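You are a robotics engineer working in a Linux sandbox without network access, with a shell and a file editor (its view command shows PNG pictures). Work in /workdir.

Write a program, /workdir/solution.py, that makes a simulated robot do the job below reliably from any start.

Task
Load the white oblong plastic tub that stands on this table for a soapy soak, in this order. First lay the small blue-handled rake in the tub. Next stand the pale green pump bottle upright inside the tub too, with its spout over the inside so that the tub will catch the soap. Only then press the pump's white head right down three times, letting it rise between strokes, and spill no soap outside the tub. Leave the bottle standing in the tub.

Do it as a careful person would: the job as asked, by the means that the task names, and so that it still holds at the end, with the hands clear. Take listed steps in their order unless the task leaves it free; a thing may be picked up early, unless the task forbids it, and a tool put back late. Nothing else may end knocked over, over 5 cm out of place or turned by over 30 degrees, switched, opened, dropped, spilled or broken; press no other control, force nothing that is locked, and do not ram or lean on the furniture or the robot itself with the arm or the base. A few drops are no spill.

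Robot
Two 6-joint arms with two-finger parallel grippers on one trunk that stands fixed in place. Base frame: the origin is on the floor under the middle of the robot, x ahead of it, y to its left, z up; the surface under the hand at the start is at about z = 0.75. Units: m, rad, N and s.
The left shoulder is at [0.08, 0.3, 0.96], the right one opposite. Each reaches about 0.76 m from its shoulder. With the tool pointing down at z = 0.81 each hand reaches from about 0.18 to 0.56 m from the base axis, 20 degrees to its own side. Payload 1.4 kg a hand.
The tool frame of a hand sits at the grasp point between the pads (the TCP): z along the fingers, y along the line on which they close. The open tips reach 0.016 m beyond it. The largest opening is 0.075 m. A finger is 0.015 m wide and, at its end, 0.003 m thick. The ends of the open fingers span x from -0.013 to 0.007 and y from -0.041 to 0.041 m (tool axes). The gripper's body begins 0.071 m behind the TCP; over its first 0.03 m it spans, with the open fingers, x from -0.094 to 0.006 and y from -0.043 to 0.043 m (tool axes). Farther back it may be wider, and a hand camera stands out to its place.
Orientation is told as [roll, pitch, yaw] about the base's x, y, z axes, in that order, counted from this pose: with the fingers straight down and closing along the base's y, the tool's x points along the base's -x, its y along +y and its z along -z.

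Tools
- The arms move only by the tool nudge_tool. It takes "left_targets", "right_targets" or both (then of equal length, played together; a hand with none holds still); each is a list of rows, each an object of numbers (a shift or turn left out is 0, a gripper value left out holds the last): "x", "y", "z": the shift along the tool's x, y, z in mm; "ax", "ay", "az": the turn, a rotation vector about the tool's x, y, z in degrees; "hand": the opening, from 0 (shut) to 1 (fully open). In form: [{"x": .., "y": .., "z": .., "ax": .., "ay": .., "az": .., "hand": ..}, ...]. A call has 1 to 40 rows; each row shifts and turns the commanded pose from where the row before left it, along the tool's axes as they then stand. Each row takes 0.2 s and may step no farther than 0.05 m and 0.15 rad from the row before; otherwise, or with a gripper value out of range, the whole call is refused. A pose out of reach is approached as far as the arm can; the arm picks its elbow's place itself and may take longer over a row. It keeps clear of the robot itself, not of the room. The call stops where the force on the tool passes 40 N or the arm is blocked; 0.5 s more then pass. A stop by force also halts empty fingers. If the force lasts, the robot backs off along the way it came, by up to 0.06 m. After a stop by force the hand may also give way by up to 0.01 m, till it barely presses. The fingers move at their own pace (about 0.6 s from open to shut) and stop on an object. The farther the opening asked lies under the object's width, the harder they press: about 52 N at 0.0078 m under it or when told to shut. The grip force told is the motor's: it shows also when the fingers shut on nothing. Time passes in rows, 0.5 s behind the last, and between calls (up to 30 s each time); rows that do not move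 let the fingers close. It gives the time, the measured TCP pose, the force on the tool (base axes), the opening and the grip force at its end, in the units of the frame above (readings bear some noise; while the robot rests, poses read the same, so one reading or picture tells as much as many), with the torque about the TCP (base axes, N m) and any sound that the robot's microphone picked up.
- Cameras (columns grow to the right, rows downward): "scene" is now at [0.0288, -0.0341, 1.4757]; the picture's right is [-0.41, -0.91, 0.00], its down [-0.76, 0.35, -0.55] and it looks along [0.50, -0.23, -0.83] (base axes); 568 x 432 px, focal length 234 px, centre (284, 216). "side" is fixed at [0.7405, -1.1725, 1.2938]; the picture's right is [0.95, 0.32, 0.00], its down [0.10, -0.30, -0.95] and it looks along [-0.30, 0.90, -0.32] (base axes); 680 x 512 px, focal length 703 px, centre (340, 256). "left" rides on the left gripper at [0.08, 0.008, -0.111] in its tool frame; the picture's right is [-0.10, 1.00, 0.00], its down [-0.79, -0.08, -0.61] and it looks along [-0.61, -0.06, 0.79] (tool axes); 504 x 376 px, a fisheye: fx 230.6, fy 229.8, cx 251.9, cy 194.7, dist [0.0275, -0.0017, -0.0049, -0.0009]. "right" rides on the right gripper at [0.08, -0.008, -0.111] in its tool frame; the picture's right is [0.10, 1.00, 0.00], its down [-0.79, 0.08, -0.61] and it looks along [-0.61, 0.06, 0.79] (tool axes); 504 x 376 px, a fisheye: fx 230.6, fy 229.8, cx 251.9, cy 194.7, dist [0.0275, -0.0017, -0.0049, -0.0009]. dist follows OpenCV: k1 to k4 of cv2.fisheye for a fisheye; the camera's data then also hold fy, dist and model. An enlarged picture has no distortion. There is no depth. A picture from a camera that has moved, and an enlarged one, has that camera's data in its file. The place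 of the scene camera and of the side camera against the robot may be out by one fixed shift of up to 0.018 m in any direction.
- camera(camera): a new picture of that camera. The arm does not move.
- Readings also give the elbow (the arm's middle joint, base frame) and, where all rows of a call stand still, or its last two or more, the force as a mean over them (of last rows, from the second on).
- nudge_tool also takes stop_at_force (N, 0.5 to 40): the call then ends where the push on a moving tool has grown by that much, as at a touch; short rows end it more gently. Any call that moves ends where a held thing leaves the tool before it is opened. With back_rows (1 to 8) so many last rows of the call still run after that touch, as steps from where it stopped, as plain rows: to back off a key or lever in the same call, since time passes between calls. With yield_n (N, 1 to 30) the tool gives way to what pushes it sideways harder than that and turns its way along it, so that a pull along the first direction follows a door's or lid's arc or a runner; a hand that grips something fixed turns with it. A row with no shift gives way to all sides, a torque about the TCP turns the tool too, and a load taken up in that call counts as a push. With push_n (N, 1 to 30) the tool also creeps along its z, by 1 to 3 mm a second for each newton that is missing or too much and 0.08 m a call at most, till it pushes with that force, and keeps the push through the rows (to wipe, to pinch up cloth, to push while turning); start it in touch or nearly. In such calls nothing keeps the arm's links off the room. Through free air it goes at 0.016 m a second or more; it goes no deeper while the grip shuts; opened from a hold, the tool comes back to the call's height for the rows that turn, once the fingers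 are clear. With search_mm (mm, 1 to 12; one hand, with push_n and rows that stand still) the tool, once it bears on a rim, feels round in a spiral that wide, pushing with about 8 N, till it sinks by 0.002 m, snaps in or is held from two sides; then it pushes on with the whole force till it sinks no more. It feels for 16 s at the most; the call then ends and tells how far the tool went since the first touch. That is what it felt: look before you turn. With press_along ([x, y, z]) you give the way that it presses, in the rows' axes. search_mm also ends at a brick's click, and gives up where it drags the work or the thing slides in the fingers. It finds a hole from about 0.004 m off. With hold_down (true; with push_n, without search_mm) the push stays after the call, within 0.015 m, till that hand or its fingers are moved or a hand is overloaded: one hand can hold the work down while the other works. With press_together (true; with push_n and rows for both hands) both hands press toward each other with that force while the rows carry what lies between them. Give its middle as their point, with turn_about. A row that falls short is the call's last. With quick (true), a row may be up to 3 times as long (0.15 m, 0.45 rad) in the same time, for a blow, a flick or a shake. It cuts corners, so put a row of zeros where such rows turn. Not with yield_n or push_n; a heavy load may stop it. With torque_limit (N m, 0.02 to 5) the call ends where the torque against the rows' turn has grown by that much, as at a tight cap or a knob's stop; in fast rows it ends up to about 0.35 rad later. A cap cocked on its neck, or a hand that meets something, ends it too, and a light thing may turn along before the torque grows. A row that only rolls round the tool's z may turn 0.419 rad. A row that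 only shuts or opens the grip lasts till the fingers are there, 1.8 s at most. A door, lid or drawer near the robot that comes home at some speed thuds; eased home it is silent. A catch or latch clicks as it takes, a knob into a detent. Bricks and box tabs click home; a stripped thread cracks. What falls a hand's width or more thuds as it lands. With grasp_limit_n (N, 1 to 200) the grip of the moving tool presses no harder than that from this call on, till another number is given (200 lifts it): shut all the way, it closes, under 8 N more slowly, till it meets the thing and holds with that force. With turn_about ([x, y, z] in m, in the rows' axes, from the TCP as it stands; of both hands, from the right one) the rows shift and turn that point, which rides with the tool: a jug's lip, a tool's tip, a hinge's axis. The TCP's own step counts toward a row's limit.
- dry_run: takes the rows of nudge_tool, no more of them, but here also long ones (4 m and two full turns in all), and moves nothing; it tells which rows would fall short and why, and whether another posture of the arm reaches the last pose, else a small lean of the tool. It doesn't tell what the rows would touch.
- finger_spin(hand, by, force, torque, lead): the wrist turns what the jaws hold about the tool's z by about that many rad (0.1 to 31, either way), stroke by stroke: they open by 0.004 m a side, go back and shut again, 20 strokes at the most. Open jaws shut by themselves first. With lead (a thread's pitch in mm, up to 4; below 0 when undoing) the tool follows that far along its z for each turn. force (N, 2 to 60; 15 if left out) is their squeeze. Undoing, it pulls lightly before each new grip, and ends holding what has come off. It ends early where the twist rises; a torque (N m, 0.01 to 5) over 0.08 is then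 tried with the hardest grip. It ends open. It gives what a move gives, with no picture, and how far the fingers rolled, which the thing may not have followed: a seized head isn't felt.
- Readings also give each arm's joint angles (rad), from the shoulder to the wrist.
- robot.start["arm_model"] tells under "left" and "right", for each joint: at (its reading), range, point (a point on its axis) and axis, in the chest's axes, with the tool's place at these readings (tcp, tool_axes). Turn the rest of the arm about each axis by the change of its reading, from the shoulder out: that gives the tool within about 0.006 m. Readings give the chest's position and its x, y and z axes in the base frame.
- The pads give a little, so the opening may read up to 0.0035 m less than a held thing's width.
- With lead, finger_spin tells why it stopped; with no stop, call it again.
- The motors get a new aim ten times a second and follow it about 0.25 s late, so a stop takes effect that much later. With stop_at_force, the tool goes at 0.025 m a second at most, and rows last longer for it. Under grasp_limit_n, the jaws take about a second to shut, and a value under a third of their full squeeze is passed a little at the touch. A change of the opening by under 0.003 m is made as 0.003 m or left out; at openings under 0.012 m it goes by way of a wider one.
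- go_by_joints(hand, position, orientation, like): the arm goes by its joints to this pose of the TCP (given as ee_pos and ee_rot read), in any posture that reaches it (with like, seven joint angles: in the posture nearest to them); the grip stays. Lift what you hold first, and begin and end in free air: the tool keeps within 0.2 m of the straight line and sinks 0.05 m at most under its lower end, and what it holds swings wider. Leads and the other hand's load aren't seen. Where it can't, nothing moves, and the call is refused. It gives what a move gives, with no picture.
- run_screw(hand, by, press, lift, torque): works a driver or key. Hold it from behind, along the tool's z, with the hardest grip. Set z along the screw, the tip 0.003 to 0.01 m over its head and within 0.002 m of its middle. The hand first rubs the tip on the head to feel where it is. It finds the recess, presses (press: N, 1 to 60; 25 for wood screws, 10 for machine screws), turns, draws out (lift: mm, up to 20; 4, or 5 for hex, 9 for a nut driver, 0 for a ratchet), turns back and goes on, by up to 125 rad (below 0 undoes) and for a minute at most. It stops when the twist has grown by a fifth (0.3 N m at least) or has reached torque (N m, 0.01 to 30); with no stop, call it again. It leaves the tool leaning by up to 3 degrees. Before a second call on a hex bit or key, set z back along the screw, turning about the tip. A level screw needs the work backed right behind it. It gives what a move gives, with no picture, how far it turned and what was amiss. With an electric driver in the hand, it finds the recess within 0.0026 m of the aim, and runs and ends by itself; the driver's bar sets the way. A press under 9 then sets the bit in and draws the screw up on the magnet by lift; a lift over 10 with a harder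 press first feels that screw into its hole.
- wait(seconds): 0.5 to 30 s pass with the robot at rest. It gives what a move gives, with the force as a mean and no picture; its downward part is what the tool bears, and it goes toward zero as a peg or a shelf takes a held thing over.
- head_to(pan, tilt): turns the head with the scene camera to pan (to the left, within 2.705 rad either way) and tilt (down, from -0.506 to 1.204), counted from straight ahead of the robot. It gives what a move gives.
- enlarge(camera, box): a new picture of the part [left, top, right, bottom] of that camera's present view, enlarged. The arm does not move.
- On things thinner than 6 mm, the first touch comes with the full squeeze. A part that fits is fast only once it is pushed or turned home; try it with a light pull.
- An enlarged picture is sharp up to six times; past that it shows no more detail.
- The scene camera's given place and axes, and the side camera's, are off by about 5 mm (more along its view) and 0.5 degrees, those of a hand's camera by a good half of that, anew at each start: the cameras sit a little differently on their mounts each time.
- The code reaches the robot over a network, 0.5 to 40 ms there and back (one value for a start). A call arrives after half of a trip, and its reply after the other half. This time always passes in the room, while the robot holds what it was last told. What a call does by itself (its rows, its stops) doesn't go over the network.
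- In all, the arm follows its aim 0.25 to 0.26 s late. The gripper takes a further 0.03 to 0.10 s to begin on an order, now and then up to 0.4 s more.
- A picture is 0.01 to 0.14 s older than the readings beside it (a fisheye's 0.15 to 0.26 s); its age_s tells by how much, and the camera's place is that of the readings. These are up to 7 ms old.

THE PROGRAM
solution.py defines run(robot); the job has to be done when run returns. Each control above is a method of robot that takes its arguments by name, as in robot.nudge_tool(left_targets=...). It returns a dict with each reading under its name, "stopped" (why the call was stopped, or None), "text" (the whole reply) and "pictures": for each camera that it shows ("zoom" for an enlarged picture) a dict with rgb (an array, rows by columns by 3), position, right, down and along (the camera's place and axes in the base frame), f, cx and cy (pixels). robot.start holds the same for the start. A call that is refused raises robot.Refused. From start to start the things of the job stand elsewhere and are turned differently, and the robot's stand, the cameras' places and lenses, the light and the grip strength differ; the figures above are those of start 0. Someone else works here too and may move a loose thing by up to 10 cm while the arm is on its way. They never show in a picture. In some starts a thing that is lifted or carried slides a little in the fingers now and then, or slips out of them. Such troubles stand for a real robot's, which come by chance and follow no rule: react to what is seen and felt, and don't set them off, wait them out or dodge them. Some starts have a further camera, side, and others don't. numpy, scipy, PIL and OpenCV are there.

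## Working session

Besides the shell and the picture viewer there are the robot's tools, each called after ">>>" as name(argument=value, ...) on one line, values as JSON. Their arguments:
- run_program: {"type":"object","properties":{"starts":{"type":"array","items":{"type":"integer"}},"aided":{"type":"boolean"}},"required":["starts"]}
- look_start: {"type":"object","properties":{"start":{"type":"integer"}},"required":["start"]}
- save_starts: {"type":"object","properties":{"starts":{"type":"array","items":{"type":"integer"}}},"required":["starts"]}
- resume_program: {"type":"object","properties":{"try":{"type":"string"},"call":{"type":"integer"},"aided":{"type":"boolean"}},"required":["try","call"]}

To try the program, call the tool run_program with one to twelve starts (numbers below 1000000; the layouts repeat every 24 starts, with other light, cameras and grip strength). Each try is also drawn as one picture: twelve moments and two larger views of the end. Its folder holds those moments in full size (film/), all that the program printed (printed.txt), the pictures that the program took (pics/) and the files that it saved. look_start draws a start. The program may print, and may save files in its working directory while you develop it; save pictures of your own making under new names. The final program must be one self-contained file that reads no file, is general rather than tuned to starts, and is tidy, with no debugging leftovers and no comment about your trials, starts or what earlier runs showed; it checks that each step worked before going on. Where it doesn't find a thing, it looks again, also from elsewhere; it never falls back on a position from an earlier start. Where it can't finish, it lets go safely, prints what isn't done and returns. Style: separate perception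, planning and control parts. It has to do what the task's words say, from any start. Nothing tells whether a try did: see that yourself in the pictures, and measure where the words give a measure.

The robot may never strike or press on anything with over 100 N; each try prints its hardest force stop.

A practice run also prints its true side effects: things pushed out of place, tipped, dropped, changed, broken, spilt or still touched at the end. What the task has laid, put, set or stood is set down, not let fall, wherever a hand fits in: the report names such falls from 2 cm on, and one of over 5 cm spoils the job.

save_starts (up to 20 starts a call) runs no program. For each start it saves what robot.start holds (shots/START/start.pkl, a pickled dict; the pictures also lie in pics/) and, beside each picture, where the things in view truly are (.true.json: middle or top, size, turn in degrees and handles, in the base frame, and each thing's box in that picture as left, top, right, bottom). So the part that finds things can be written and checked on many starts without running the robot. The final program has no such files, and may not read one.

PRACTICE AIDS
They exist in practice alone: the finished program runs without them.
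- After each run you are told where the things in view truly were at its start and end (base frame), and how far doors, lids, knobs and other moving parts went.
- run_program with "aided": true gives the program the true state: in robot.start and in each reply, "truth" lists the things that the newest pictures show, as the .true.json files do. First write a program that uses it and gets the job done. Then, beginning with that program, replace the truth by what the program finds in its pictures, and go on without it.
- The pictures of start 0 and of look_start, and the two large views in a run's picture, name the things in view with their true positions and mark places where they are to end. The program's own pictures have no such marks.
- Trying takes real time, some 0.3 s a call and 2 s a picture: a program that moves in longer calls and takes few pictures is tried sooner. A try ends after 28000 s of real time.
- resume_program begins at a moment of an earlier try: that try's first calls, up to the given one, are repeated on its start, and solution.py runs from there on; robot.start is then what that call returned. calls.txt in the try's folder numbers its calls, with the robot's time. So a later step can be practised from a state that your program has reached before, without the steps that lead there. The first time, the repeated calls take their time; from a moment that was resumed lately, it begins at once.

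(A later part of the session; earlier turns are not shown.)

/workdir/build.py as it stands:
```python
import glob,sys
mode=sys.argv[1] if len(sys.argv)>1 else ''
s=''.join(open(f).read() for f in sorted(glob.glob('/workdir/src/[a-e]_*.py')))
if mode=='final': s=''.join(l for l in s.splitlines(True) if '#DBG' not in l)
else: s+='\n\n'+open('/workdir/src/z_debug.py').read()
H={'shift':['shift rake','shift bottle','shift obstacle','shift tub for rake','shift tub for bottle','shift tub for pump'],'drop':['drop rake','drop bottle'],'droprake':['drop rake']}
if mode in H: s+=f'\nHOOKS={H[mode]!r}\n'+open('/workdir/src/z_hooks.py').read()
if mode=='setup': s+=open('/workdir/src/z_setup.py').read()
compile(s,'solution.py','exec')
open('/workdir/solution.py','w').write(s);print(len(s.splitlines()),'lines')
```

```bash
cd /workdir && cat src/a_geometry.py
```

```text
"""Lay the rake in the tub, stand the pump bottle in it, and pump soap three times.

The head camera maps the marbled table top and finds the things on it. Each hand camera
locates itself in that map by the marbling, which removes the errors of the arm's readings.
"""
import contextlib
import copy
from dataclasses import dataclass

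import cv2
import numpy as np
from scipy.spatial.transform import Rotation

SIDES = ("left", "right")
TABLE_Z = 0.75
UP = np.array([0.0, 0.0, 1.0])


# ======================================================================================
# Geometry
# ======================================================================================

def unit(v):
    return v / np.maximum(np.linalg.norm(v, axis=-1, keepdims=True), 1e-12)


def wrap(angle):
    return (angle + np.pi) % (2 * np.pi) - np.pi


def turn(vector):
    """Rotation matrices of rotation vectors."""
    vector = np.array(vector, float)
    return Rotation.from_rotvec(vector.reshape(-1, 3)).as_matrix().reshape(vector.shape + (3,))


def turn_vector(rot):
    return Rotation.from_matrix(rot).as_rotvec()


def yaw_turn(angle):
    return turn(np.multiply.outer(angle, UP))


class Pose:
    """A rigid placement, or an array of them."""

    def __init__(self, pos=(0.0, 0.0, 0.0), rot=np.eye(3)):
        pos, rot = np.asarray(pos, float), np.asarray(rot, float)
        shape = np.broadcast_shapes(pos.shape[:-1], rot.shape[:-2])
        self.pos = np.broadcast_to(pos, shape + (3,))
        self.rot = np.broadcast_to(rot, shape + (3, 3))

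    @staticmethod
    def level(x, y, z, yaw):
        return Pose(np.stack(np.broadcast_arrays(x, y, z), -1), yaw_turn(yaw))

    def __matmul__(self, other):
        return Pose(self.pos + (self.rot @ other.pos[..., None])[..., 0], self.rot @ other.rot)

    def __getitem__(self, index):
        return Pose(self.pos[index], self.rot[index])

    def __len__(self):
        return len(self.pos)

    @staticmethod
    def joined(*arrays):
        return Pose(np.concatenate([a.pos for a in arrays]), np.concatenate([a.rot for a in arrays]))

    def inverse(self):
        back = np.swapaxes(self.rot, -1, -2)
        return Pose(-(back @ self.pos[..., None])[..., 0], back)

    def place(self, points):
        """Local points (n, 3) in the outer frame."""
        return points @ np.swapaxes(self.rot, -1, -2) + self.pos[..., None, :]

    def local(self, points):
        return (points - self.pos[..., None, :]) @ self.rot

    def shifted(self, by):
        return Pose(self.pos + by, self.rot)

    def towards(self, other, share):
        """The poses at these shares of the straight way to another pose."""
        share = np.asarray(share, float)[..., None]
        swing = turn_vector(self.rot.T @ other.rot)
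        return Pose(self.pos + share * (other.pos - self.pos), self.rot @ turn(share * swing))

    def distance(self, other):
        return np.linalg.norm(self.pos - other.pos, axis=-1)

    def angle(self, other):
        trace = np.einsum("...ij,...ij->...", self.rot, other.rot)
        return np.arccos(np.clip((trace - 1) / 2, -1, 1))

    @property
    def yaw(self):
        return np.arctan2(self.rot[..., 1, 0], self.rot[..., 0, 0])

    @property
    def tilt(self):
        return np.arccos(np.clip(self.rot[..., 2, 2], -1, 1))


FINGERS_DOWN = np.diag([-1.0, 1.0, -1.0])


def tool_turn(heading, lean):
    """The tool pointing down, its camera side away from heading, the tips leaning to heading."""
    return yaw_turn(heading) @ turn(np.multiply.outer(lean, [0.0, -1.0, 0.0])) @ FINGERS_DOWN


def grid(*axes):
    """All combinations of the axes' values, as one flat array for each axis."""
    return [a.ravel() for a in np.meshgrid(*axes, indexing="ij")]


def box_distance(points, half, radius=0.0):
    """Signed distance to a centred box with rounded edges, in two or three dimensions."""
    beyond = np.abs(points) - (np.asarray(half) - radius)
    return np.linalg.norm(np.maximum(beyond, 0), axis=-1) + np.minimum(beyond.max(-1), 0) - radius


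def rod_distance(points, a, b, radius):
    a, b = np.asarray(a), np.asarray(b)
    share = np.clip((points - a) @ (b - a) / np.sum((b - a) ** 2), 0, 1)
    return np.linalg.norm(points - a - share[..., None] * (b - a), axis=-1) - radius


def upright_distance(flat_distance, z, low, high):
    """Signed distance to a flat shape that is drawn out from low to high."""
    beyond = np.stack([flat_distance, np.maximum(low - z, z - high)], -1)
    return np.linalg.norm(np.maximum(beyond, 0), axis=-1) + np.minimum(beyond.max(-1), 0)


def rounded_outline(half, radius, spacing):
    """Evenly spaced points of a rounded rectangle, with their outward normals."""
    angle = np.repeat(np.arange(4), 9) * np.pi / 2 + np.tile(np.linspace(0, np.pi / 2, 9), 4)
    corner = np.repeat([[1, 1], [-1, 1], [-1, -1], [1, -1]], 9, 0) * (np.asarray(half) - radius)
    ring = corner + radius * np.stack([np.cos(angle), np.sin(angle)], -1)
    points, along = resample(ring, spacing)
    return points, np.stack([along[:, 1], -along[:, 0]], -1)


def resample(ring, spacing, measured=None):
    """Evenly spaced points of a closed polygon, with its direction at each."""
    measured = ring if measured is None else measured
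    steps = np.linalg.norm(np.roll(measured, -1, 0) - measured, axis=1)
    ends = np.cumsum(steps)
    at = np.arange(spacing / 2, ends[-1], spacing)
    index = np.searchsorted(ends, at)
    edge = (np.roll(ring, -1, 0) - ring)[index]
    share = 1 - (ends[index] - at) / steps[index]
    return ring[index] + share[:, None] * edge, unit(edge)


def at_height(flat, z):
    return np.column_stack([flat, np.full(len(flat), z)])


def rounded_box(half, radius, centre, edge_radius=None):
    """Surface points of a box with rounded upright edges and rounded top and bottom edges."""
    edge_radius = radius if edge_radius is None else edge_radius
    sx, sy, sz, around, over = grid([-1, 1], [-1, 1], [-1, 1], np.linspace(0, np.pi / 2, 6),
                                    np.linspace(0, np.pi / 2, 5))
    out = radius - edge_radius * (1 - np.cos(over))
    return np.stack([sx * (half[0] - radius + out * np.cos(around)),
                     sy * (half[1] - radius + out * np.sin(around)),
                     sz * (half[2] - edge_radius * (1 - np.sin(over)))], -1) + centre


def rings(*radius_and_z):
    angle = np.linspace(0, 2 * np.pi, 28, endpoint=False)
    return np.concatenate([np.stack([r * np.cos(angle), r * np.sin(angle), np.full(28, z)], -1)
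                           for r, z in radius_and_z])


# ======================================================================================
# Shapes, each in a frame of its own that has its origin on the surface it rests on
# ======================================================================================

class Tub:
    """x runs along the tub."""
    HALF = np.array([0.135, 0.075])
    CORNER = 0.018
    WALL = 0.0026
    HEIGHT = 0.075
    FLOOR = 0.004
    FLOOR_HALF = np.array([0.127, 0.067])

    @classmethod
    def inside(cls, points):
        """How far points lie within the rim, seen from above."""
        return -box_distance(points[..., :2], cls.HALF - cls.WALL, cls.CORNER - cls.WALL)

    @classmethod
    def distance(cls, points):
        """Distance to the walls."""
        flat = np.abs(cls.inside(points) + cls.WALL / 2) - cls.WALL
        return upright_distance(flat, points[..., 2], 0.0, cls.HEIGHT)


class Bottle:
    """x runs along the spout."""
    HALF = np.array([0.0277, 0.0376, 0.051])
    CORNER = 0.012
    EDGE = 0.010
    NECK = 0.016
    COLLAR_TOP = 0.127
    HEAD_BOTTOM = 0.155
    TOP = 0.171
    STROKE = 0.013
    SPOUT = np.array([[0.0, 0.0, 0.162], [0.068, 0.0, 0.158]])
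    SPOUT_RADIUS = 0.004
    NOZZLE = np.array([0.068, 0.0, 0.144])

    BODY = rounded_box(HALF, CORNER, HALF[2] * UP, EDGE)
    COLLAR = rings((NECK, 2 * HALF[2]), (NECK, COLLAR_TOP))
    HEAD = rings((NECK - 0.0005, HEAD_BOTTOM), (NECK, TOP - 0.005), (0.0125, TOP))
    FOOTPRINT = at_height(rounded_outline(HALF[:2], CORNER, 0.012)[0], 0.0)
    PROBES = np.concatenate([FOOTPRINT, FOOTPRINT + 0.06 * UP, np.linspace(*SPOUT, 5)])
    HULL = np.concatenate([FOOTPRINT[::2], FOOTPRINT[::2] + 0.1 * UP, HEAD[28:56:5]])
    HEIGHT = TOP

    @classmethod
    def body_distance(cls, points):
        return box_distance(points - cls.HALF[2] * UP, cls.HALF, cls.EDGE)

    @classmethod
    def spout_distance(cls, points):
        return np.minimum(rod_distance(points, *cls.SPOUT, cls.SPOUT_RADIUS),
                          rod_distance(points, cls.SPOUT[1], cls.NOZZLE, cls.SPOUT_RADIUS))

    @classmethod
    def neck_distance(cls, points):
        out, z = np.linalg.norm(points[..., :2], axis=-1), points[..., 2]
        return np.minimum.reduce([
            upright_distance(out - cls.NECK, z, cls.HALF[2], cls.COLLAR_TOP),
            upright_distance(out - 0.005, z, cls.HALF[2], cls.TOP),
            upright_distance(out - cls.NECK, z, cls.HEAD_BOTTOM, cls.TOP)])

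    @classmethod
    def distance(cls, points):
        return np.minimum.reduce([cls.body_distance(points), cls.neck_distance(points),
                                  cls.spout_distance(points)])


class Rake:
    """The origin is under the middle of the handle; x runs to the tines."""
    HALF = np.array([0.040, 0.009, 0.0065])
    EDGE = 0.004
    TINES_END = 0.082
    TINES_HALF_WIDTH = 0.019
    HEIGHT = 2 * HALF[2]

    BODY = rounded_box(HALF, EDGE, HALF[2] * UP)
    FLANK = np.linspace([-HALF[0], HALF[1], 0.0], [TINES_END, TINES_HALF_WIDTH, 0.0], 9)
    FOOTPRINT = np.concatenate([FLANK, FLANK * [1, -1, 1]])
    PROBES = FOOTPRINT
    HULL = np.concatenate([FOOTPRINT[::2], FOOTPRINT[::2] + HEIGHT * UP])

    @classmethod
    def half_width(cls, x):
        return np.interp(x, [cls.HALF[0], cls.TINES_END], [cls.HALF[1], cls.TINES_HALF_WIDTH])

    @classmethod
    def distance(cls, points):
        x, y, z = np.moveaxis(points, -1, 0)
        across = np.abs(y) - cls.half_width(x)
        flat = upright_distance(across, x, -cls.HALF[0], cls.TINES_END)
        return upright_distance(flat, z, 0.0, cls.HEIGHT)


class Hand:
    """In the tool frame. A finger is a plate; its profile is given in x and z."""
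    OPENING = 0.075
    TIP = 0.016
    PALM = -0.052
    BLADE = np.array([[0.007, 0.016], [-0.006, 0.016], [-0.049, -0.025], [-0.049, PALM],
                      [0.007, PALM]])
    TAIL = np.array([[-0.049, -0.025], [-0.093, -0.040], [-0.093, PALM], [-0.049, PALM]])
    CAMERA = np.array([0.087, 0.0, -0.120])
    WRIST = np.array([-0.044, 0.0, -0.1663])

    @classmethod
    def finger(cls, profile, sign, gap):
        """Points on both faces of a finger, at these places of its profile."""
        x, z = profile.T
        thickness = np.interp(z, [-0.043, -0.010, cls.TIP], [0.022, 0.008, 0.003])
        return np.concatenate([np.stack([x, sign * (gap / 2 + t), z], -1)
                               for t in (0 * thickness, thickness)])

    @classmethod
    def palm(cls, gap, xs=(-0.094, 0.006), shares=(-1, 1)):
        half = max(0.043, gap / 2 + 0.022)
        return np.stack(grid(xs, half * np.array(shares), [cls.PALM, -0.075]), -1)

    @classmethod
    def surface(cls, gap):
        """Close-set points all over the fingers and the palm."""
        middle = cls.BLADE.mean(0)
        blades = [middle + share * (cls.BLADE - middle) for share in np.linspace(0.2, 1, 5)]
        profile = np.concatenate([resample(outline, 0.003)[0] for outline in (*blades, cls.TAIL)])
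        return np.concatenate([cls.finger(profile, -1, gap), cls.finger(profile, 1, gap),
                               cls.palm(gap, np.linspace(-0.094, 0.006, 21), np.linspace(-1, 1, 25))])

    @classmethod
    def probes(cls, gap):
        """Balls that cover the hand, as rows of x, y, z and radius."""
        profile = np.concatenate([cls.BLADE[:2], resample(cls.BLADE, 0.012)[0],
                                  resample(cls.TAIL, 0.016)[0]])
        points = np.concatenate([cls.finger(profile, -1, gap), cls.finger(profile, 1, gap),
                                 cls.palm(gap, np.linspace(-0.094, 0.006, 5), np.linspace(-1, 1, 7))])
        balls = [[*cls.CAMERA, 0.025], [0.03, 0.0, -0.125, 0.025], [cls.WRIST[0], 0.0, -0.11, 0.04],
                 [*cls.WRIST, 0.045]]
        return np.concatenate([at_height(points, 0.0), balls])


class Beam:
    """The beam that bears the arms, in the base frame."""
    HEIGHT = 0.89

    @classmethod
    def distance(cls, points):
        return upright_distance(points[..., 0] - 0.15, points[..., 2], 0.0, cls.HEIGHT)


class Arm:
    """Kinematics of one arm, and how the tool truly lies against its readings."""
    UPPER, FORE, LINK, SHOULDER_OUT, CRANK = 0.264, 0.2522, 0.074, 0.02, 0.2403
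    LIMITS = np.array([[-1.7, 1.7], [-1.535, 2.059], [0.035, 3.054], [-1.535, 1.535],
                       [-1.535, 1.535], [-2.059, 2.059]])
    MOTOR_RADIUS = 0.038
    STIFFNESS = np.array([80.0, 80.0, 80.0, 10.0, 10.0, 10.0])

    def __init__(self, side):
        self.sign = 1 if side == "left" else -1
        self.base = np.array([0.06, 0.3 * self.sign, 0.96])
        self.error = Pose()

    def as_true(self, read):
        return Pose(read.pos + self.error.pos, read.rot @ self.error.rot)

    def as_read(self, tool):
        return Pose(tool.pos - self.error.pos, tool.rot @ self.error.rot.T)

    def calibrate(self, read, tool):
        self.error = Pose(tool.pos - read.pos, read.rot.T @ tool.rot)

    def solve(self, tool):
        """For tool poses: the spare reach, the joints' angles, and each joint's place and axis."""
        tool = self.as_read(tool)
        wrist = (tool @ Pose(Hand.WRIST)).pos
        out = unit((wrist - self.base) * [1, 1, 0])
        aside = np.cross(UP, out)
        fingers = tool.rot[..., 2]
        swing = np.sum(fingers * aside, -1)
        link = unit(fingers - swing[..., None] * aside)
        hinge = np.cross(link, aside)
        shoulder = self.base + self.SHOULDER_OUT * out
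        forearm_end = wrist - self.LINK * link
        ahead, up = np.sum((forearm_end - shoulder) * out, -1), (forearm_end - shoulder)[..., 2]
        span = np.hypot(ahead, up)
        bend = np.arccos(np.clip((span ** 2 - self.UPPER ** 2 - self.FORE ** 2)
                                 / (2 * self.UPPER * self.FORE), -1, 1))
        rise = np.arctan2(up, ahead) + np.arctan2(self.FORE * np.sin(bend),
                                                  self.UPPER + self.FORE * np.cos(bend))
        elbow = shoulder + self.UPPER * (np.cos(rise)[..., None] * out + np.sin(rise)[..., None] * UP)
        link_rise = np.arctan2(np.sum(link * out, -1), -link[..., 2]) - np.pi / 2
        roll = np.arctan2(np.sum(tool.rot[..., 1] * hinge, -1), -np.sum(tool.rot[..., 0] * hinge, -1))
        angles = np.stack([np.arctan2(out[..., 1], out[..., 0]), np.pi / 2 - rise, bend + self.CRANK,
                           rise - bend - link_rise - self.CRANK, np.arcsin(swing), roll], -1)
        places = np.stack([np.broadcast_to(self.base, wrist.shape), shoulder, elbow, forearm_end,
                           wrist, wrist], -2)
        axes = np.stack([np.broadcast_to(UP, wrist.shape), aside, aside, aside, hinge, fingers], -2)
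        return self.UPPER + self.FORE - span, angles, places, axes

    def motors(self, tool):
        """The centres of balls that cover the wrist's motors."""
        _, _, places, axes = self.solve(tool)
        wrist, hinge = places[..., 4, :], axes[..., 4, :]
        return np.stack([places[..., 3, :], wrist + 0.045 * hinge, wrist + 0.07 * hinge], -2) + self.error.pos

    def braced(self, tool, force):
        """What to command so that the soft joints hold the tool there under an upward force."""
        _, _, places, axes = self.solve(tool)
        read = self.as_read(tool)
        shifts = np.cross(axes, read.pos[..., None, :] - places)
        give = np.asarray(force)[..., None, None] * shifts[..., 2:] / self.STIFFNESS[:, None]
        return Pose(read.pos - np.sum(give * shifts, -2), turn(-np.sum(give * axes, -2)) @ read.rot)

    def polar(self, tool):
        """A pose as bearing, radius, height, heading against the bearing, and the turn left over."""
        x, y, _ = tool.pos - self.base
        bearing, heading = np.arctan2(y, x), np.arctan2(-tool.rot[0, 1], tool.rot[1, 1])
        rest = turn_vector(yaw_turn(-heading) @ tool.rot @ FINGERS_DOWN)
        return np.array([bearing, np.hypot(x, y), tool.pos[2], wrap(heading - bearing), *rest])

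    def from_polar(self, values):
        bearing, radius, z, heading = np.moveaxis(values[..., :4], -1, 0)
        level = Pose.level(self.base[0] + radius * np.cos(bearing),
                           self.base[1] + radius * np.sin(bearing), z, bearing + heading)
        return level @ Pose(rot=turn(values[..., 4:]) @ FINGERS_DOWN)
```

```bash
cd /workdir && python build.py setup && cat an.py && cat nt.sh
```

```text
2020 lines
import sys,glob,re,pickle,os,numpy as np
for d in sorted(sum([glob.glob(f'runs/{a}*') for a in sys.argv[1:]],[]),key=lambda d:(d[:8],int(d.split('start')[1]))):
    N=open(d+'/notes.txt').read().replace('np.float64','').replace('np.int64','').split('\n')
    t=lambda l:l[:l.index(']')+1]
    plans=[l.split()[3][0]+'LR'[int(l.split()[5])]+str(round(180-float(l.split(' t')[-1][:-1]))) for l in N if '] plan' in l]
    loc=[l for l in N if '] look' in l]; bad=[t(l) for l in loc if 'False' in l]
    ref={}
    for l in N:
        m=re.search(r'refit (\w+) \(.*?\) ([\d.]+) (\d+)',l)
        if m: ref[m[1][0]]=min(ref.get(m[1][0],9),float(m[2]))
    held=[(float(m[1]),[float(x) for x in m[2].split(',')]) for l in N for m in [re.search(r"held \('.*?', \(([\d.]+)\), \d+, array\(\[(.*?)\]",l)] if m]
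    pr=[[float(x) for x in re.search(r'press \S+ \[(.*?)\]',l)[1].split()] for l in N if '] press' in l]
    print(d[5:],' '.join(plans),'| unloc',len(bad),'/',len(loc),'| minshare',ref,'held',min([h[0] for h in held],default=None),'maxshift',max([round(np.linalg.norm(h[1][:3])) for h in held],default=None),
      '| press',len(pr),(np.round(np.mean(pr,0)).tolist() if pr else ''),'pump',[l.split()[-1] for l in N if 'truth pump' in l],'| sought',sum('sought' in l for l in N),'resync',sum('resync' in l for l in N),'t',t(N[-2]))
    for l in N:
        if any(k in l for k in('HOOK','UPSET','STOPPED','SOUND','held None','search')) or ('missing' in l and 'missing []' not in l and 'bottle' in l.split('missing')[-1]): print('     ',re.sub(r'survey \{.*\}','',l)[:150].replace('\n',' '))
#!/bin/bash
# compact notes: truth lines only when changed; $3 = extra regex to drop
awk -v drop="${3:-    other}" '/truth/{k=$4 $5; v=$0; sub(/^[^]]*\] +/,"",v); if(last[k]==v) next; last[k]=v} /  error/{next} $0~drop{next} {gsub(/np.int64|np.float64|array/,""); gsub(/  +/," "); print}' "$1/notes.txt" | cut -c1-${2:-190}
```

>>> run_program(starts=[2,8,9,16,20], aided=true)

```text
start 2: the program ran to its end; ended at 521 s after 382 calls; force stops 0; side effects: none; picture: runs/024_start2/film.png
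truly, at the start (base frame, m): brush-cleaning rake middle [0.421, 0.188, 0.757], turned -179.0 degrees; soaking tub top [0.466, -0.207, 0.753], turned -116.0 degrees; refill pump bottle middle [0.444, 0.052, 0.813], turned 166.0 degrees; refill bottle's pump middle [0.447, 0.063, 0.909], slid to -0.0 (shut 0.0, open 0.013); soaking tub middle [0.466, -0.207, 0.787], turned -116.0 degrees; sponge middle [0.6, 0.4, 0.766]; old toothbrush middle [0.61, 0.165, 0.758], turned -10.0 degrees; lilac hairbrush middle [0.656, 0.31, 0.764], turned 3.0 degrees; top left table drawer middle [0.456, 0.436, 0.619], slid to 0.0 (shut 0.0, open 0.344); top right table drawer middle [0.456, -0.444, 0.619], slid to 0.0 (shut 0.0, open 0.344); mint hairbrush middle [0.726, -0.348, 0.764], turned 6.0 degrees; plastic cup middle [0.755, 0.4, 0.8], turned -90.0 degrees; flat hair tangle middle [0.767, -0.345, 0.782]; centre table drawer middle [0.456, -0.005, 0.618], slid to 0.0 (shut 0.0, open 0.344); pink hairbrush middle [0.729, -0.468, 0.764], turned -5.0 degrees; hair dryer plug middle [0.628, 0.625, 0.791], turned -90.0 degrees
truly, at the end (base frame, m): brush-cleaning rake middle [0.484, -0.167, 0.761], turned 63.0 degrees; soaking tub top [0.462, -0.203, 0.753], turned -116.0 degrees; refill pump bottle middle [0.431, -0.269, 0.817], turned 140.0 degrees; refill bottle's pump middle [0.438, -0.261, 0.913], slid to -0.0 (shut 0.0, open 0.013); top right table drawer middle [0.456, -0.444, 0.619], slid to 0.0 (shut 0.0, open 0.344); sponge middle [0.6, 0.4, 0.766]; top left table drawer middle [0.456, 0.436, 0.619], slid to 0.0 (shut 0.0, open 0.344); soaking tub middle [0.462, -0.203, 0.787], turned -116.0 degrees; hair dryer plug middle [0.628, 0.625, 0.791], turned -90.0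 degrees
truly, parts that move: refill bottle's pump slides from 0 (shut) to 13 (open) mm: -0 at the start, -0 to 13 on the way, -0 at the end; top left table drawer slides from 0 (shut) to 344 (open) mm: 0 at the start, 0 to 0 on the way, 0 at the end; top right table drawer slides from 0 (shut) to 344 (open) mm: 0 at the start, 0 to 0 on the way, 0 at the end; centre table drawer slides from 0 (shut) to 344 (open) mm: 0 at the start, 0 to 0 on the way, 0 at the end; hair dryer switch slides from 0 (shut) to 24 (open) mm: -0 at the start, -0 to -0 on the way, -0 at the end; spray bottle trigger turns from 0 (shut) to 20 (open) degrees: -0 at the start, -0 to -0 on the way, -0 at the end; middle left table drawer slides from 0 (shut) to 344 (open) mm: 0 at the start, 0 to 0 on the way, 0 at the end; table cupboard door turns from 0 (shut) to 105 (open) degrees: 0 at the start, 0 to 0 on the way, 0 at the end
The bottle is in the rake's way, and is put aside first.
Looking again: the bottle is not where it was.
The bottle is in the rake's way, and is put aside first.
Looking again: the fingers have missed the bottle.
The bottle is in the rake's way, and is put aside first.
Looking again: the right arm was stopped: stopped in row 4 (right hand): the held thing left the tool; the commanded pose is now the measured one.
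Looking again: the bottle has slipped out of the fingers.
Looking again: the bottle has slid in the fingers.
Done: rake and bottle are in the tub, and the pump was pressed three times.

start 8: the program ran to its end; ended at 364 s after 265 calls; force stops 0; side effects: none; picture: runs/024_start8/film.png
truly, at the start (base frame, m): brush-cleaning rake middle [0.376, 0.04, 0.757], turned -173.0 degrees; soaking tub top [0.518, -0.177, 0.753], turned 160.0 degrees; refill pump bottle middle [0.54, 0.05, 0.813], turned -60.0 degrees; refill bottle's pump middle [0.53, 0.045, 0.909], slid to -0.0 (shut 0.0, open 0.013); soaking tub middle [0.518, -0.177, 0.787], turned 160.0 degrees; sponge middle [0.65, 0.4, 0.766]; old toothbrush middle [0.66, 0.165, 0.758], turned -10.0 degrees; top left table drawer middle [0.506, 0.436, 0.619], slid to 0.0 (shut 0.0, open 0.344); top right table drawer middle [0.506, -0.444, 0.619], slid to 0.0 (shut 0.0, open 0.344); lilac hairbrush middle [0.706, 0.31, 0.764], turned 3.0 degrees; centre table drawer middle [0.506, -0.005, 0.618], slid to 0.0 (shut 0.0, open 0.344); mint hairbrush middle [0.776, -0.348, 0.764], turned 6.0 degrees; plastic cup middle [0.805, 0.4, 0.8], turned -90.0 degrees; flat hair tangle middle [0.817, -0.345, 0.782]; hair dryer plug middle [0.678, 0.625, 0.791], turned -90.0 degrees; pink hairbrush middle [0.779, -0.468, 0.764], turned -5.0 degrees
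truly, at the end (base frame, m): brush-cleaning rake middle [0.548, -0.189, 0.761], turned 160.0 degrees; refill pump bottle middle [0.434, -0.161, 0.817], turned 70.0 degrees; refill bottle's pump middle [0.444, -0.165, 0.913], slid to -0.0 (shut 0.0, open 0.013); top right table drawer middle [0.506, -0.444, 0.619], slid to 0.0 (shut 0.0, open 0.344); top left table drawer middle [0.506, 0.436, 0.619], slid to 0.0 (shut 0.0, open 0.344); soaking tub middle [0.518, -0.177, 0.787], turned 160.0 degrees
truly, parts that move: refill bottle's pump slides from 0 (shut) to 13 (open) mm: -0 at the start, -0 to 13 on the way, -0 at the end; top left table drawer slides from 0 (shut) to 344 (open) mm: 0 at the start, 0 to 0 on the way, 0 at the end; top right table drawer slides from 0 (shut) to 344 (open) mm: 0 at the start, 0 to 0 on the way, 0 at the end; centre table drawer slides from 0 (shut) to 344 (open) mm: 0 at the start, 0 to 0 on the way, 0 at the end; middle right table drawer slides from 0 (shut) to 344 (open) mm: 0 at the start, 0 to 0 on the way, 0 at the end
The bottle is in the rake's way, and is put aside first.
Looking again: the right arm was stopped: stopped in row 6 (right hand): the held thing left the tool; the commanded pose is now the measured one.
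Looking again: the bottle has slipped out of the fingers.
The bottle is in the rake's way, and is put aside first.
Looking again: the bottle has slid in the fingers.
Done: rake and bottle are in the tub, and the pump was pressed three times.

start 9: the program ran to its end; ended at 292 s after 217 calls; force stops 0; side effects: none; picture: runs/024_start9/film.png
truly, at the start (base frame, m): brush-cleaning rake middle [0.313, 0.159, 0.757], turned -100.0 degrees; soaking tub top [0.406, -0.22, 0.753], turned -80.0 degrees; refill pump bottle middle [0.414, 0.067, 0.813], turned 53.0 degrees; refill bottle's pump middle [0.423, 0.06, 0.909], slid to -0.0 (shut 0.0, open 0.013); soaking tub middle [0.406, -0.22, 0.787], turned -80.0 degrees; sponge middle [0.55, 0.4, 0.766]; old toothbrush middle [0.56, 0.165, 0.758], turned -10.0 degrees; lilac hairbrush middle [0.606, 0.31, 0.764], turned 3.0 degrees; top left table drawer middle [0.406, 0.436, 0.619], slid to 0.0 (shut 0.0, open 0.344); top right table drawer middle [0.406, -0.444, 0.619], slid to 0.0 (shut 0.0, open 0.344); mint hairbrush middle [0.676, -0.348, 0.764], turned 6.0 degrees; plastic cup middle [0.705, 0.4, 0.8], turned -90.0 degrees; flat hair tangle middle [0.717, -0.345, 0.782]; pink hairbrush middle [0.679, -0.468, 0.764], turned -5.0 degrees; round hair tangle middle [0.756, -0.338, 0.782]; hair dryer plug middle [0.578, 0.625, 0.791], turned -90.0 degrees
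truly, at the end (base frame, m): brush-cleaning rake middle [0.399, -0.256, 0.761], turned 99.0 degrees; soaking tub top [0.404, -0.22, 0.753], turned -80.0 degrees; refill pump bottle middle [0.382, -0.137, 0.817], turned 9.0 degrees; refill bottle's pump middle [0.384, -0.148, 0.913], slid to -0.0 (shut 0.0, open 0.013); sponge middle [0.55, 0.4, 0.766]; hair dryer plug middle [0.578, 0.625, 0.791], turned -90.0 degrees; soaking tub middle [0.404, -0.22, 0.787], turned -80.0 degrees; top right table drawer middle [0.406, -0.444, 0.619], slid to 0.0 (shut 0.0, open 0.344); top left table drawer middle [0.406, 0.436, 0.619], slid to 0.0 (shut 0.0, open 0.344)
truly, parts that move: refill bottle's pump slides from 0 (shut) to 13 (open) mm: -0 at the start, -0 to 13 on the way, -0 at the end; top left table drawer slides from 0 (shut) to 344 (open) mm: 0 at the start, 0 to 0 on the way, 0 at the end; top right table drawer slides from 0 (shut) to 344 (open) mm: 0 at the start, 0 to 0 on the way, 0 at the end; spray bottle trigger turns from 0 (shut) to 20 (open) degrees: -0 at the start, -0 to -0 on the way, -0 at the end; centre table drawer slides from 0 (shut) to 344 (open) mm: 0 at the start, 0 to 0 on the way, 0 at the end; hair dryer switch slides from 0 (shut) to 24 (open) mm: -0 at the start, -0 to -0 on the way, -0 at the end; middle left table drawer slides from 0 (shut) to 344 (open) mm: 0 at the start, 0 to 0 on the way, 0 at the end; middle right table drawer slides from 0 (shut) to 344 (open) mm: 0 at the start, 0 to 0 on the way, 0 at the end
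The bottle is in the rake's way, and is put aside first.
Done: rake and bottle are in the tub, and the pump was pressed three times.

start 16: the program ran to its end; ended at 379 s after 283 calls; force stops 0; side effects: none; picture: runs/024_start16/film.png
truly, at the start (base frame, m): brush-cleaning rake middle [0.325, 0.199, 0.757], turned -152.0 degrees; soaking tub top [0.434, -0.145, 0.753], turned 46.0 degrees; refill pump bottle middle [0.442, 0.087, 0.813], turned -155.0 degrees; refill bottle's pump middle [0.437, 0.097, 0.909], slid to -0.0 (shut 0.0, open 0.013); soaking tub middle [0.434, -0.145, 0.787], turned 46.0 degrees; sponge middle [0.6, 0.4, 0.766]; old toothbrush middle [0.61, 0.165, 0.758], turned -10.0 degrees; lilac hairbrush middle [0.656, 0.31, 0.764], turned 3.0 degrees; top left table drawer middle [0.456, 0.436, 0.619], slid to 0.0 (shut 0.0, open 0.344); top right table drawer middle [0.456, -0.444, 0.619], slid to 0.0 (shut 0.0, open 0.344); mint hairbrush middle [0.726, -0.348, 0.764], turned 6.0 degrees; plastic cup middle [0.755, 0.4, 0.8], turned -90.0 degrees; flat hair tangle middle [0.767, -0.345, 0.782]; centre table drawer middle [0.456, -0.005, 0.618], slid to 0.0 (shut 0.0, open 0.344); pink hairbrush middle [0.729, -0.468, 0.764], turned -5.0 degrees; hair dryer plug middle [0.628, 0.625, 0.791], turned -90.0 degrees
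truly, at the end (base frame, m): brush-cleaning rake middle [0.464, -0.115, 0.761], turned 46.0 degrees; soaking tub top [0.434, -0.145, 0.753], turned 46.0 degrees; refill pump bottle middle [0.385, -0.198, 0.817], turned 135.0 degrees; refill bottle's pump middle [0.393, -0.19, 0.913], slid to -0.0 (shut 0.0, open 0.013); sponge middle [0.6, 0.4, 0.766]; top right table drawer middle [0.456, -0.444, 0.619], slid to 0.0 (shut 0.0, open 0.344); top left table drawer middle [0.456, 0.436, 0.619], slid to 0.0 (shut 0.0, open 0.344); hair dryer plug middle [0.628, 0.625, 0.791], turned -90.0 degrees; soaking tub middle [0.434, -0.145, 0.787], turned 46.0 degrees
truly, parts that move: refill bottle's pump slides from 0 (shut) to 13 (open) mm: -0 at the start, -0 to 13 on the way, -0 at the end; top left table drawer slides from 0 (shut) to 344 (open) mm: 0 at the start, 0 to 0 on the way, 0 at the end; top right table drawer slides from 0 (shut) to 344 (open) mm: 0 at the start, 0 to 0 on the way, 0 at the end; centre table drawer slides from 0 (shut) to 344 (open) mm: 0 at the start, 0 to 0 on the way, 0 at the end; spray bottle trigger turns from 0 (shut) to 20 (open) degrees: -0 at the start, -0 to -0 on the way, -0 at the end; hair dryer switch slides from 0 (shut) to 24 (open) mm: -0 at the start, -0 to -0 on the way, -0 at the end; middle left table drawer slides from 0 (shut) to 344 (open) mm: 0 at the start, 0 to 0 on the way, 0 at the end; table cupboard door turns from 0 (shut) to 105 (open) degrees: 0 at the start, 0 to 0 on the way, 0 at the end
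The bottle is in the rake's way, and is put aside first.
Done: rake and bottle are in the tub, and the pump was pressed three times.

start 20: the program ran to its end; ended at 366 s after 285 calls; force stops 0; side effects: none; picture: runs/024_start20/film.png
truly, at the start (base frame, m): brush-cleaning rake middle [0.433, 0.248, 0.757], turned -18.0 degrees; soaking tub top [0.435, -0.117, 0.753], turned -158.0 degrees; refill pump bottle middle [0.402, 0.141, 0.813], turned -117.0 degrees; refill bottle's pump middle [0.392, 0.146, 0.909], slid to -0.0 (shut 0.0, open 0.013); soaking tub middle [0.435, -0.117, 0.787], turned -158.0 degrees; old toothbrush middle [0.61, 0.215, 0.758], turned -10.0 degrees; sponge middle [0.6, 0.45, 0.766]; top right table drawer middle [0.456, -0.394, 0.619], slid to 0.0 (shut 0.0, open 0.344); lilac hairbrush middle [0.656, 0.36, 0.764], turned 3.0 degrees; top left table drawer middle [0.456, 0.486, 0.619], slid to 0.0 (shut 0.0, open 0.344); mint hairbrush middle [0.726, -0.298, 0.764], turned 6.0 degrees; centre table drawer middle [0.456, 0.045, 0.618], slid to 0.0 (shut 0.0, open 0.344); flat hair tangle middle [0.767, -0.295, 0.782]; pink hairbrush middle [0.729, -0.418, 0.764], turned -5.0 degrees; plastic cup middle [0.755, 0.45, 0.8], turned -90.0 degrees; long hair tangle middle [0.774, -0.417, 0.782]
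truly, at the end (base frame, m): brush-cleaning rake middle [0.463, -0.106, 0.761], turned 23.0 degrees; soaking tub top [0.435, -0.117, 0.753], turned -158.0 degrees; refill pump bottle middle [0.358, -0.151, 0.817], turned 112.0 degrees; refill bottle's pump middle [0.368, -0.146, 0.913], slid to -0.0 (shut 0.0, open 0.013); sponge middle [0.6, 0.45, 0.766]; top left table drawer middle [0.456, 0.486, 0.619], slid to 0.0 (shut 0.0, open 0.344); hair dryer plug middle [0.628, 0.675, 0.791], turned -90.0 degrees; top right table drawer middle [0.456, -0.394, 0.619], slid to 0.0 (shut 0.0, open 0.344)
truly, parts that move: refill bottle's pump slides from 0 (shut) to 13 (open) mm: -0 at the start, -0 to 13 on the way, -0 at the end; top right table drawer slides from 0 (shut) to 344 (open) mm: 0 at the start, 0 to 0 on the way, 0 at the end; top left table drawer slides from 0 (shut) to 344 (open) mm: 0 at the start, 0 to 0 on the way, 0 at the end; centre table drawer slides from 0 (shut) to 344 (open) mm: 0 at the start, 0 to 0 on the way, 0 at the end; spray bottle trigger turns from 0 (shut) to 20 (open) degrees: -0 at the start, -0 to -0 on the way, -0 at the end; hair dryer switch slides from 0 (shut) to 24 (open) mm: -0 at the start, -0 to -0 on the way, -0 at the end; middle left table drawer slides from 0 (shut) to 344 (open) mm: 0 at the start, 0 to 0 on the way, 0 at the end; table cupboard door turns from 0 (shut) to 105 (open) degrees: 0 at the start, 0 to 0 on the way, 0 at the end
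The bottle is in the rake's way, and is put aside first.
Done: rake and bottle are in the tub, and the pump was pressed three times.
```

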